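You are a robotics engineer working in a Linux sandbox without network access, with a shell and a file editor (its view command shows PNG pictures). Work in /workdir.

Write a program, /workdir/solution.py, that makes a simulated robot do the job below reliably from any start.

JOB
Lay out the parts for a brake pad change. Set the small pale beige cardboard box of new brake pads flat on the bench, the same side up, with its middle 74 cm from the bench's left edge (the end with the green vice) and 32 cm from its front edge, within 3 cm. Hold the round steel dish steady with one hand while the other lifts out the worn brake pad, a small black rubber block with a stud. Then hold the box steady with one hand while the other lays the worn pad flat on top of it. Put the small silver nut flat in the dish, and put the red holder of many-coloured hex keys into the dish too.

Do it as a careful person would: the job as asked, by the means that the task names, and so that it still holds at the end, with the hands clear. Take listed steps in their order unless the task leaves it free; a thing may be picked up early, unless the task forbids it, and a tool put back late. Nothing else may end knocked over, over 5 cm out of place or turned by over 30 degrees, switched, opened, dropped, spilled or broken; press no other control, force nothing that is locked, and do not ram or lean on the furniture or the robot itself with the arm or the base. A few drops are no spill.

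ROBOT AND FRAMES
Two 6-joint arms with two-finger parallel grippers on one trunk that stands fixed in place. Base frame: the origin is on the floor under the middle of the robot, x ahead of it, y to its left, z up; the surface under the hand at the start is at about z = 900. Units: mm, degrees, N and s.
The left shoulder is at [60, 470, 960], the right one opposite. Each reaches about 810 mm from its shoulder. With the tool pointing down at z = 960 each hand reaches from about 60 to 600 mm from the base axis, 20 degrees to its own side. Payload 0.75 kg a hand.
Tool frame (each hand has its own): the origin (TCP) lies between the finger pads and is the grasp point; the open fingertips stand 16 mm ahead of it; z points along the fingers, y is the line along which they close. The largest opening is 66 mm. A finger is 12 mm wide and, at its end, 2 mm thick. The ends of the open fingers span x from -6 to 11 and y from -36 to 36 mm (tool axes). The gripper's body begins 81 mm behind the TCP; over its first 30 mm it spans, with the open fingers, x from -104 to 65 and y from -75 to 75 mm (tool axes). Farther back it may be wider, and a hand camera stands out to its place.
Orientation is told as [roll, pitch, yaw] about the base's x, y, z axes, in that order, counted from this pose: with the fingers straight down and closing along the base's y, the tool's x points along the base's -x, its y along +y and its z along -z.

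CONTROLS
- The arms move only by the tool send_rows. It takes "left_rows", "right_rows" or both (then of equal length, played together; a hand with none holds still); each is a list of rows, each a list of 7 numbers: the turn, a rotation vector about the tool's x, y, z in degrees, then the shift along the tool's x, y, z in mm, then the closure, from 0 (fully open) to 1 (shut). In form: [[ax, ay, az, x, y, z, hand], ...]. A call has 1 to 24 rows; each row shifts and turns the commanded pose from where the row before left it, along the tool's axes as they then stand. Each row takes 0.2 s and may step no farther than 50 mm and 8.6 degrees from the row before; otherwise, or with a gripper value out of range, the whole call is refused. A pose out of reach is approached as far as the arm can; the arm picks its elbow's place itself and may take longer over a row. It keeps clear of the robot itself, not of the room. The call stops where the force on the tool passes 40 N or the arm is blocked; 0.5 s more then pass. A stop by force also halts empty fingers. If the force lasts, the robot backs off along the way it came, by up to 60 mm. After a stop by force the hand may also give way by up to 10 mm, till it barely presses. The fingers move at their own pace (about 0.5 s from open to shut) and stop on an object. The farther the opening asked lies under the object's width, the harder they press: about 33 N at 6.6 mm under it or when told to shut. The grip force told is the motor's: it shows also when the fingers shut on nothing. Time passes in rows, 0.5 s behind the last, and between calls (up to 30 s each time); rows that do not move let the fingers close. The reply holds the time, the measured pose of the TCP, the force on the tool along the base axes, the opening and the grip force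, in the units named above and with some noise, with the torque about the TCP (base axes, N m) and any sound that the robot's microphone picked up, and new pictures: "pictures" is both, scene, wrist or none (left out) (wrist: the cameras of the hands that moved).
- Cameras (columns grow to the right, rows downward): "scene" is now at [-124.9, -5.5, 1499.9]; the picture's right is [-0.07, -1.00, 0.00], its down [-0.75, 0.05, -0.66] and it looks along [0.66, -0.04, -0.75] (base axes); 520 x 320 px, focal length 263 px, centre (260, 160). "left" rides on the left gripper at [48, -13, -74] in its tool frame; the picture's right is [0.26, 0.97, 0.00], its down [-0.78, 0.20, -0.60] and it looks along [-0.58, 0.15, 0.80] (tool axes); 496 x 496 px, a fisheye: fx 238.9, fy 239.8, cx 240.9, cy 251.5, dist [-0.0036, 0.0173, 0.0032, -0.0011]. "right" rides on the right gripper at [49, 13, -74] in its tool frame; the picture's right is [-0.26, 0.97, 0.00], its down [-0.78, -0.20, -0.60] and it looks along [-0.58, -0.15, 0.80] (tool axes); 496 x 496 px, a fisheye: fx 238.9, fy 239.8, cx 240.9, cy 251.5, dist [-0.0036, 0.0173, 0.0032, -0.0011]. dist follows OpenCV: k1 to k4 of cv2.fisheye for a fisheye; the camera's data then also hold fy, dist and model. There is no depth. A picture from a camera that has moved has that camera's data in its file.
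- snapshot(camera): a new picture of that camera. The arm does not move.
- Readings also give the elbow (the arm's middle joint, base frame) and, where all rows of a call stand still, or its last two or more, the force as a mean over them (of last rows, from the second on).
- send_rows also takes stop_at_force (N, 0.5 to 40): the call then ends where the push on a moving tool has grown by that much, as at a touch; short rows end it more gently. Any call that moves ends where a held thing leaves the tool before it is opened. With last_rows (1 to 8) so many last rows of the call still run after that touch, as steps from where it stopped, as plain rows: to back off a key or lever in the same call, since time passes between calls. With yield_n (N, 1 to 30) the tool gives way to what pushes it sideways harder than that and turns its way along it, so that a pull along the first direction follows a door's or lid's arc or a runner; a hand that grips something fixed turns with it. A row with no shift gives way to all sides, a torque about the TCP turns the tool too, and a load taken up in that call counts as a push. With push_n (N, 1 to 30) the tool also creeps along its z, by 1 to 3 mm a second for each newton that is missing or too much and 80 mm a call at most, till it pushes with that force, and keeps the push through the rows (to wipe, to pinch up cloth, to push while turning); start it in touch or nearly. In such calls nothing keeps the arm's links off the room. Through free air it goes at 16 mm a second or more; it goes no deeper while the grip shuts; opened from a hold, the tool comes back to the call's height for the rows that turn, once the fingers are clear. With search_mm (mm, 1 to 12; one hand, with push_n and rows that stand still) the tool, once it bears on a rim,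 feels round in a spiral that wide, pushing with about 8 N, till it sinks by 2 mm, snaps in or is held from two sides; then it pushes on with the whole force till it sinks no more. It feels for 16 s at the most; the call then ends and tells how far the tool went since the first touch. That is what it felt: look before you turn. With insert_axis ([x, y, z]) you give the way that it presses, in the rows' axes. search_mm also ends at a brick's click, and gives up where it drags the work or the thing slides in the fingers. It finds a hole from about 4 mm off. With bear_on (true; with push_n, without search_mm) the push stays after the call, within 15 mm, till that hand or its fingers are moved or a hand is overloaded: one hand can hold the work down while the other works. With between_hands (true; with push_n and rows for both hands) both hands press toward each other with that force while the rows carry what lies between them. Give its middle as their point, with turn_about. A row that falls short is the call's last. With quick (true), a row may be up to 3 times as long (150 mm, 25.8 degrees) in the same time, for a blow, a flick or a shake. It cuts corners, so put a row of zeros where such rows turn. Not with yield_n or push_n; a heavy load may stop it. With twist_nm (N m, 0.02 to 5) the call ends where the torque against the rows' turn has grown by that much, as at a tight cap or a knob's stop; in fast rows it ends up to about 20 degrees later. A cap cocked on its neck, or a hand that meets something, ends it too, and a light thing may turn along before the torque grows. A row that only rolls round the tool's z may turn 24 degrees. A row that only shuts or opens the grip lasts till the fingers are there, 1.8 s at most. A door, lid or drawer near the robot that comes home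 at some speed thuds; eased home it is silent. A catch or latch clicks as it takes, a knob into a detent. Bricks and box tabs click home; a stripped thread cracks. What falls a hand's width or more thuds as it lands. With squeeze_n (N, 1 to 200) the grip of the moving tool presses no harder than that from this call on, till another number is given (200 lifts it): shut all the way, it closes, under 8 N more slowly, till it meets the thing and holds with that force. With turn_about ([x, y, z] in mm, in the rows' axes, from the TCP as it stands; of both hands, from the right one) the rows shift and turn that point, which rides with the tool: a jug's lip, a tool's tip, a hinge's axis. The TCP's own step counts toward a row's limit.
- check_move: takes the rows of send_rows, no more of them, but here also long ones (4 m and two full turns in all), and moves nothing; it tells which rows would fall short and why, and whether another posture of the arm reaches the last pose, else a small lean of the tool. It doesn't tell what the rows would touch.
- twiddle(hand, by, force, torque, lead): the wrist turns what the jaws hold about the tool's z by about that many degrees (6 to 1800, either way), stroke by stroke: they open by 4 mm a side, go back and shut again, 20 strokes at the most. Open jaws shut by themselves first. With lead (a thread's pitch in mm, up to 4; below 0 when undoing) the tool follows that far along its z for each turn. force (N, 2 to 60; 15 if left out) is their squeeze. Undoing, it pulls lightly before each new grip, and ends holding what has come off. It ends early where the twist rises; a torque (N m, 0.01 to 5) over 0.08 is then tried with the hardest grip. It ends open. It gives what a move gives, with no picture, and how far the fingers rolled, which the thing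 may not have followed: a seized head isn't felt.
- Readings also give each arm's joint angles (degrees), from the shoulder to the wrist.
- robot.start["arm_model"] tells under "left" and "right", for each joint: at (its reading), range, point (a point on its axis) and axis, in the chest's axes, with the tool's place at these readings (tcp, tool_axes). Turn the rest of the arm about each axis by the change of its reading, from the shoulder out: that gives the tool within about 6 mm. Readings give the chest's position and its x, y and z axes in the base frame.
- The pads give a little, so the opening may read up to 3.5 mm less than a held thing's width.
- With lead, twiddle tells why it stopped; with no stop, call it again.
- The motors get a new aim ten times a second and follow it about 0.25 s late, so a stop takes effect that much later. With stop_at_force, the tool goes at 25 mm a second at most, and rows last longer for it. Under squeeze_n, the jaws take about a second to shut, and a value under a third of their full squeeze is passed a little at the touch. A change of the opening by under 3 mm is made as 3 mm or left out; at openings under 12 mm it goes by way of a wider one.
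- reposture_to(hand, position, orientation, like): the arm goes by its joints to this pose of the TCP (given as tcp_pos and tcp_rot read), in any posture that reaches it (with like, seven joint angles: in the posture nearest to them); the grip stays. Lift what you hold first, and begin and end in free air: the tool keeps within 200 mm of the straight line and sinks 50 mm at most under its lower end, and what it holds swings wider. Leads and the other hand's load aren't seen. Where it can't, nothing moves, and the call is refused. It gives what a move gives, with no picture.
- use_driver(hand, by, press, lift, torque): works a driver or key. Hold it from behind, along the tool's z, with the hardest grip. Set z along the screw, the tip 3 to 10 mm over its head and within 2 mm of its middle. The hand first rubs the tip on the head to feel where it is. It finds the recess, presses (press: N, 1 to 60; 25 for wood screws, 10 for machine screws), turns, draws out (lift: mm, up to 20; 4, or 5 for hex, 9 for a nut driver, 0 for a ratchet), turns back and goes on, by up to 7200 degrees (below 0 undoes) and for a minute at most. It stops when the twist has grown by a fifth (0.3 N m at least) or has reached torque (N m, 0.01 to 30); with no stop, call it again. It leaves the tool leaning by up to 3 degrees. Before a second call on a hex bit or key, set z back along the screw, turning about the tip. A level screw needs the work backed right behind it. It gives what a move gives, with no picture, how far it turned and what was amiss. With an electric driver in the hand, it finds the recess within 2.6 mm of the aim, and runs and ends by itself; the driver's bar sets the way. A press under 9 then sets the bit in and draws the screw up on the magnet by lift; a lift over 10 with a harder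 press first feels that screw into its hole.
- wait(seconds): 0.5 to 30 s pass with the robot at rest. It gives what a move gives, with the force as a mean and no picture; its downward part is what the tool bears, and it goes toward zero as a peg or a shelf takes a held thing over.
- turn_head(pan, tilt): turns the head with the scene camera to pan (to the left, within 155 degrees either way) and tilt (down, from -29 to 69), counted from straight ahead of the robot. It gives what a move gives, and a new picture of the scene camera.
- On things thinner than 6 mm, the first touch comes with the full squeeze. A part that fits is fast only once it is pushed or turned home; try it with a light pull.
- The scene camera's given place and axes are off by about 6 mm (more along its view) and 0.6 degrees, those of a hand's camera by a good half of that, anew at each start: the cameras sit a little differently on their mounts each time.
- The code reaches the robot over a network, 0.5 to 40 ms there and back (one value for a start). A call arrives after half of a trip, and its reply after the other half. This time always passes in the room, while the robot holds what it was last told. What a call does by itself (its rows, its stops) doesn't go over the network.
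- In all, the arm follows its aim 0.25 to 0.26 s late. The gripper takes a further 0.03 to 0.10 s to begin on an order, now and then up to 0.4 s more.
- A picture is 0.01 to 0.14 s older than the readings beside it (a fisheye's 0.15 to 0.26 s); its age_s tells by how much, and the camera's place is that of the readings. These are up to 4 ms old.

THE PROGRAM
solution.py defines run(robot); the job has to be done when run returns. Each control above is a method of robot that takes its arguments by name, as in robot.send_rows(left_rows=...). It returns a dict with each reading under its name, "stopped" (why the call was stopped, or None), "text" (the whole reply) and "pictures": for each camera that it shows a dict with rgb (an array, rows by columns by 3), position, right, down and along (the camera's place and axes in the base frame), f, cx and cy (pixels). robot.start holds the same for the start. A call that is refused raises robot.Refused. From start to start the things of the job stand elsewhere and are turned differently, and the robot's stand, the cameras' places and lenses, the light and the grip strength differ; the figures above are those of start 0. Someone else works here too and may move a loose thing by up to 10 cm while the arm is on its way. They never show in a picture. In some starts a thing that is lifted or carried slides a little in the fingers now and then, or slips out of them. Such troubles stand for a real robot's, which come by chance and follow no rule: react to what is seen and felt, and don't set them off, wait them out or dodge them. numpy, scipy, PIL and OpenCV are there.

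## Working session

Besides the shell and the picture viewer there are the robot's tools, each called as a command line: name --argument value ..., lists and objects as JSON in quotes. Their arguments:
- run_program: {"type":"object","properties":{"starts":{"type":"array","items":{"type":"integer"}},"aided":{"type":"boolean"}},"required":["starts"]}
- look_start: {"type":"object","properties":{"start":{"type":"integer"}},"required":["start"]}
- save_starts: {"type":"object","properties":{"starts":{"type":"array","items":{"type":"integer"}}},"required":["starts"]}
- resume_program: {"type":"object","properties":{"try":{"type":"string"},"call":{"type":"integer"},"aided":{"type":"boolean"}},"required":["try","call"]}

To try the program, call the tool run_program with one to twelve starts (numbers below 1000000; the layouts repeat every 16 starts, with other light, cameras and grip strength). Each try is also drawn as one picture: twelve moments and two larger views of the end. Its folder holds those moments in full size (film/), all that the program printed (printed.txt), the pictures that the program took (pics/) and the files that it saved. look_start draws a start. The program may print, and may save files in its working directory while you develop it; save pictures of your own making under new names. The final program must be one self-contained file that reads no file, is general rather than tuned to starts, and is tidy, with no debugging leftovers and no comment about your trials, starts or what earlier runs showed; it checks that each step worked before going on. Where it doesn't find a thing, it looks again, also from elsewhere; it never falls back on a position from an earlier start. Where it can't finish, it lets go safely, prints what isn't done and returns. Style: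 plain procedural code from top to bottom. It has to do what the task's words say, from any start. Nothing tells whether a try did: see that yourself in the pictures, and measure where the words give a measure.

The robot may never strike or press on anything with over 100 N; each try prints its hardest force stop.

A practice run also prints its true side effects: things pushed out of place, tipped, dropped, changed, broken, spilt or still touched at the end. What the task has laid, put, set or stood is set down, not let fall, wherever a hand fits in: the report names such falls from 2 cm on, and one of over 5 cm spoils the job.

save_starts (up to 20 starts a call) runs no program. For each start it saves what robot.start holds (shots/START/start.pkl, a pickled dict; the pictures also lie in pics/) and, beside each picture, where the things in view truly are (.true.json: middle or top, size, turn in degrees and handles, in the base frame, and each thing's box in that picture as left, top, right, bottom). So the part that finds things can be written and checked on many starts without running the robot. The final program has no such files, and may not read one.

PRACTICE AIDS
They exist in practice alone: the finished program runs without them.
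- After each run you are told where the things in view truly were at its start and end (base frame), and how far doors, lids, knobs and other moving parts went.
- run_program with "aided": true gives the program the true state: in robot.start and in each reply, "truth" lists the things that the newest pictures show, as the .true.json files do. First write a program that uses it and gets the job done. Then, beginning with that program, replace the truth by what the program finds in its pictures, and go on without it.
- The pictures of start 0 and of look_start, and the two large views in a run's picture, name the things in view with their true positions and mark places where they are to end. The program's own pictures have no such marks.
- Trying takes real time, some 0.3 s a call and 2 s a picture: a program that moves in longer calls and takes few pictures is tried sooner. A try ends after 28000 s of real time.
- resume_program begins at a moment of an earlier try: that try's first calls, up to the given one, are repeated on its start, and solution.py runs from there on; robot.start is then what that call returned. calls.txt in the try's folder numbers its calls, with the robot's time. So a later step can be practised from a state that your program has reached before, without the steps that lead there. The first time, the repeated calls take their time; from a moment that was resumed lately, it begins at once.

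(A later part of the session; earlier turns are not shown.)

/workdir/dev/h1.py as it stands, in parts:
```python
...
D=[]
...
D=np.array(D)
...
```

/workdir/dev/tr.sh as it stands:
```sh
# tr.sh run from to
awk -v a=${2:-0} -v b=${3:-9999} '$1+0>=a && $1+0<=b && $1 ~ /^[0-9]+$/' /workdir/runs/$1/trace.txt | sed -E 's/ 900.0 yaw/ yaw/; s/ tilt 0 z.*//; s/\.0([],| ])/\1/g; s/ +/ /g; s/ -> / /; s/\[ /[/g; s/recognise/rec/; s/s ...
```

```bash
cd /workdir/dev; W=150 sh tr.sh 012_start2 14 125
```

```text
 27 map_bench 2 7 (37s)
 27 find_edge [179.5 -248. ] 
 27 find_edge [89.5 799.4] 
 27 find dish [83. 44. 35.] dish 418.8 -19.2 yaw 0 | true [420, -20] yaw -90.0
 27 find box [70. 33. 25.] box 416.9 181.4 yaw 89.6 | true [416, 183] yaw -90.0
 27 find keys [48. 22. 20.] keys 505 -171.7 yaw 35.1 | true [502, -174] yaw 36.0
 27 find pad [96. 96. 96.] pad 420 -20.1 914 yaw 89.9 | true [430, -20] yaw -90.0
 27 find nut [81. 30. 18.] nut 320.6 110.7 yaw -0 | true [318, 112] yaw -26.0
 27 survey goal [553.5 54.6 900. ] (65s)
 27 plan_grip box left cost 4 [416.9 181.4 913.9] az -90 tilt 40 tw -90 offset 0 
 27 close_in box
 30 look left off [-0.3 -1. -2.7] [0.5 0.7 -0.6] tip [411.2 177.3 982.1] 
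 30 rec 0.95 box 416.5 182.1 yaw 89.7 | true [416, 183] yaw -90.0
 32 settle 2 calls miss [-0.2 -1.6 0.3] stretch 417 
 34 look left off [-0.4 -0.7 -2.6] [0.8 0.2 -0.4] tip [415.9 180.9 946.2] 
 34 rec 0.69 no box 416.5 182.1 yaw 89.7 | true [416, 183] yaw -90.0
 34 find box [69. 50. 31.] box 416.5 181.5 yaw 89.3 | true [416, 183] yaw -90.0
 35 settle 1 calls miss [0.1 1.4 -0.4] stretch 409 
 37 look left NL off [-0.4 -0.7 -2.6] [0.8 0.2 -0.4] tip [416.4 183. 916.2] 
 37 rec 0.89 box 417.1 182.8 yaw 89.2 | true [416, 183] yaw -90.0
 38 drive touch miss [0.7 -0.6 -0.4] F [-11.7, 5.9, -1.2] 
 39 open left 0: 48.8 force 16.4 
 39 set_down box
 39 carry [553.5 54.6 913.9] az -80 tilt 40 tw -80
 40 !! STOP send_rows stopped in row 7 (left hand): the held thing left the tool; the commanded pose is now the measured one
 41 open left 0: 0 force 21 
 41 carry False width 0 tip [425.4 185. 964.3] 
 41 set_down False 
 41 let_go left box
 42 open left 66: 65.9 force 0.2 
 43 relocate box
 45 look left off [-0. -0.8 -3.1] [0.5 0.6 -0.6] tip [427.1 186. 999. ] 
 45 rec 0.82 box 414.5 182.2 yaw 90.6 | true [414, 183] yaw -89.0
 45 plan_grip box left cost 3.9 [414.5 182.2 913.9] az -89 tilt 40 tw -89 offset 0 
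 45 close_in box
 48 look left off [-0.4 -0.6 -2.7] [0.5 0.6 -0.5] tip [416.3 180.4 983. ] 
 48 rec 0.95 box 414.5 182.9 yaw 90.3 | true [414, 183] yaw -89.0
 50 settle 2 calls miss [-0.2 -0.1 -1.3] stretch 414 
 52 look left off [-0.5 -0.9 -2.4] [0.7 0.4 -0.4] tip [414. 182.5 944.7] 
 52 rec 0.77 box 414.5 181.5 yaw 90.4 | true [414, 183] yaw -89.0
 54 settle 2 calls miss [-0.7 0.5 -2.1] stretch 405 
 56 look left NL off [-0.5 -0.9 -2.4] [0.7 0.4 -0.4] tip [414.1 181.9 914.9] 
 56 rec 0.91 box 413 183.1 yaw 88.1 | true [414, 183] yaw -89.0
 57 drive touch miss [0.2 -0.6 1. ] F [-10.9, 3.1, -0.5] 
 58 open left 0: 48.8 force 15.8 
 58 set_down box
 58 carry [553.5 54.6 913.9] az -80 tilt 40 tw -80
 60 carry True width 48.8 tip [554.4 56.9 928.3] 
 62 look left NL off [-0.5 -0.9 -2.4] [0.7 0.4 -0.4] tip [554.5 56.8 928.4] 
 64 settle 2 calls miss [0.4 -0.3 -1.3] stretch 563 
 64 settle 0 calls miss [0.4 -0.3 -1.3] stretch 563 
 65 drive touch miss [2.2 -2.6 5.2] F [10.7, -5.5, 10.1] 
 65 set_down True (3s)
 65 let_go left box
 66 open left 66: 65.9 force 0.1 
 67 relocate box
 69 look left off [-2.1 -2.2 -2.2] [-0.5 0.8 -0.8] tip [556. 49.9 963.5] 
 69 rec 0.97 box 552.8 53.4 yaw 100.9 | true [554, 54] yaw -79.0
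 69 lies_right ('box', True) 
 69 plan_grip pad right cost 27.7 [419.9 -37.1 916.7] az 90 tilt 29 tw 90 offset 17 
 69 plan_hold dish left cost 37.9 [418.8 49.8 931. ] az -90 tilt 20 tw -0 offset 
 69 close_in dish
 71 open left 34: 33.7 force 0 
 73 look left off [1.4 0.7 -1.3] [-0.8 -0.3 -0.8] tip [422. 49.9 993.4] 
 73 rec 0.69 dish 419.1 -19.5 yaw -0 | true [420, -20] yaw -90.0
 74 settle 1 calls miss [0.5 0.2 -0.9] stretch 540 
 76 look left off [1.2 0.7 -1.2] [-0.7 -0.1 -0.6] tip [419.3 49.9 954.8] 
 76 rec 0.79 dish 419.5 -19.4 yaw 0 | true [420, -20] yaw -90.0
 77 settle 1 calls miss [0.1 -0.2 -0.7] stretch 532 
 79 look left NL off [1.2 0.7 -1.2] [-0.7 -0.1 -0.6] tip [419.5 49.6 932.9] 
 79 rec 0.91 dish 420.1 -19.6 yaw 0 | true [420, -20] yaw -90.0
 80 drive touch miss [0.1 0.2 0.8] F [0.4, -0.4, 4.8] 
 81 open left 0: 4.1 force 8.5 
 81 plan_grip pad right cost 27.8 [419.9 -37.1 916.7] az 90 tilt 29 tw 90 offset 17 
 81 close_in pad
 83 open right 30: 30 force 0 
 85 look right off [0.1 0.9 4. ] [0.4 -2. 1.4] tip [423. -38.6 967.1] 
 85 rec 0.59 no pad 420 -20.1 914 yaw 89.9 | true [396, -16] yaw -84.0
 85 find pad [98. 98. 98.] pad 385.5 -13.3 914 yaw 95.4 | true [396, -16] yaw -84.0
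 86 close_in False 
 86 plan_grip pad right cost 75.5 [387.2 -30.2 917.5] az 95 tilt 41 tw -265 offset 17 
 86 close_in pad
 89 look right NL off [0.1 0.9 4. ] [0.4 -2. 1.4] tip [379.4 -29.7 970.9] 
 89 rec 0.98 pad 384 -12.6 914 yaw 95.5 | true [395, -16] yaw -84 tilt 1 z [914, 925] 
 92 settle 3 calls miss [0. -0.3 -3. ] stretch 476 
 94 look right NL off [0.1 0.9 4. ] [0.4 -2. 1.4] tip [385.7 -29.7 935.4] 
 94 rec 0.99 pad 383.7 -14.3 914 yaw 96.3 | true [395, -16] yaw -84 tilt 1 z [914, 925] 
 99 settle 5 calls miss [0.2 2.1 3.4] stretch 472 
 101 look right NL off [0.1 0.9 4. ] [0.4 -2. 1.4] tip [385.7 -29.2 923.7] 
 101 rec 0.99 pad 383.3 -14.4 914 yaw 95 | true [395, -17] yaw -84 tilt 1 z [914, 925] 
 102 drive touch miss [0.2 2.1 9.1] F [9.8, 9.7, 19.6] 
 103 open right 0: 10.7 force 26.7 
 103 carry [508.2 -89.9 921.5] az 50 tilt 41 tw 50
 105 carry True width 10.7 tip [507.4 -90.2 918.7] 
 105 let_go left dish
 106 open left 34: 33.7 force 0.1 
 107 plan_hold box left cost 2.2 [545.2 92.7 914.4] az -79 tilt 49 tw -79 offset 
 107 close_in box
 109 open left 66: 65.9 force 0 
 111 look left off [-3.1 -2.8 -3.3] [-0.3 0.7 -0.5] tip [541.6 89.8 978.7] 
 111 rec 0.97 box 552.8 53.5 yaw 100.6 | true [554, 54] yaw -79.0
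 112 settle 1 calls miss [-1.1 -0.6 2.3] stretch 523 
 114 look left off [-2.2 -3.6 -2.8] [0. 0.9 -0.7] tip [545.1 91.6 948.4] 
 114 rec 0.98 box 553.7 52.8 yaw 100.1 | true [554, 54] yaw -79.0
 115 settle 1 calls miss [1. -0.7 1.1] stretch 518 
 117 look left NL off [-2.2 -3.6 -2.8] [0. 0.9 -0.7] tip [547.6 91.6 918. ] 
 117 rec 0.97 box 552.9 53.2 yaw 99.2 | true [554, 54] yaw -79.0
 118 drive touch miss [0.3 0.3 0.2] F [2.4, -1.6, 5.1] 
 119 open left 0: 49.2 force 9.9 
 119 set_down pad
 119 carry [545.4 25. 935.5] az 50 tilt 41 tw 50
 121 carry True width 10.7 tip [574.4 -10.2 938.4] 
 123 look right off [-3. -1.3 5.4] [-0.9 -1.1 1.4] tip [570.5 -12.1 940. ] 
```

```bash
cd /workdir/dev; cat >> h1.py <<'E'
for j in range(6):
  for s in (1,-1):
    d=D[(D[:,1]==j)&(D[:,2]==s)]
    print(j,s,*['%5.2f(%d)'%(np.median(d[m,3]),m.sum()) if m.sum()>2 else '   -    ' for m in [(d[:,4]>=a)&(d[:,4]<b) for a,b in ((-400,-150),(-150,-70),(-70,0),(0,60),(60,200))]])
E
python3 h1.py 011 012 | tail -12; cat g4.py | head -40
```

```text
0 1 -0.80(18) -0.10(15)  0.23(21)  0.28(20)  0.20(19)
0 -1  0.92(28) -0.60(9) -0.17(16) -0.17(9) -0.12(14)
1 1  0.68(41)  1.00(12)  1.48(15)  1.71(21)  2.19(15)
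1 -1 -0.63(44) -0.68(53) -0.57(33) -0.41(39) -0.30(35)
2 1  0.20(52)  0.30(32)  0.19(33)  0.34(70)  0.42(42)
2 -1 -0.69(23) -0.68(32) -0.42(18) -0.54(22) -0.27(47)
3 1 -0.80(21)  0.68(12)  0.03(10) -0.06(27)  0.34(22)
3 -1  0.40(22)  0.06(18)  0.30(19)  0.06(31) -0.17(35)
4 1  0.27(38)  0.25(25)  0.18(17) -0.01(21) -0.08(40)
4 -1 -0.26(40) -0.42(33) -0.39(34) -0.42(71) -0.45(48)
5 1 -0.56(30)  0.01(36) -0.06(32)  0.12(35)  0.13(41)
5 -1  0.69(30) -0.44(20) -0.09(18) -0.02(42) -0.17(27)
from lib import *
def dense(op):
    finger = np.concatenate([FINGER[:4] + part * (FINGER[4:] - FINGER[:4]) for part in np.linspace(0, 1, 20)])+[0,op/2,0]
    return np.concatenate([finger, finger * [1, -1, 1], *[lattice(*b,spacing=5) for b in GRIPPER_BLOCKS]])
A=dense(34); B=dense(30); d=np.array([420,-20,900.])
for rt in (29,35):
  for lt in (20,25):
    for side,roll in ((90,90),(90,-90),(110,90),(110,-90),(130,90),(130,-90),(160,90),(160,-90),(180,90)):
        T=hand_pose(d+69*heading(side)+[0,0,31],side+180,lt,roll); tree=cKDTree(apply(T,A))
        W=grip_pose('pad',d+[0,0,14],90,rt,17)
        print(rt,lt,side,roll,[round(tree.query(apply(raised(W,l),B))[0].min()) for l in (0,25,50,70)],[round(tree.query(apply(shifted(W,[0,-l*.55,l]),B))[0].min()) for l in (0,25,50,70)],joints('left',T)[3:].round(),round(stretch('left',T)))
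```

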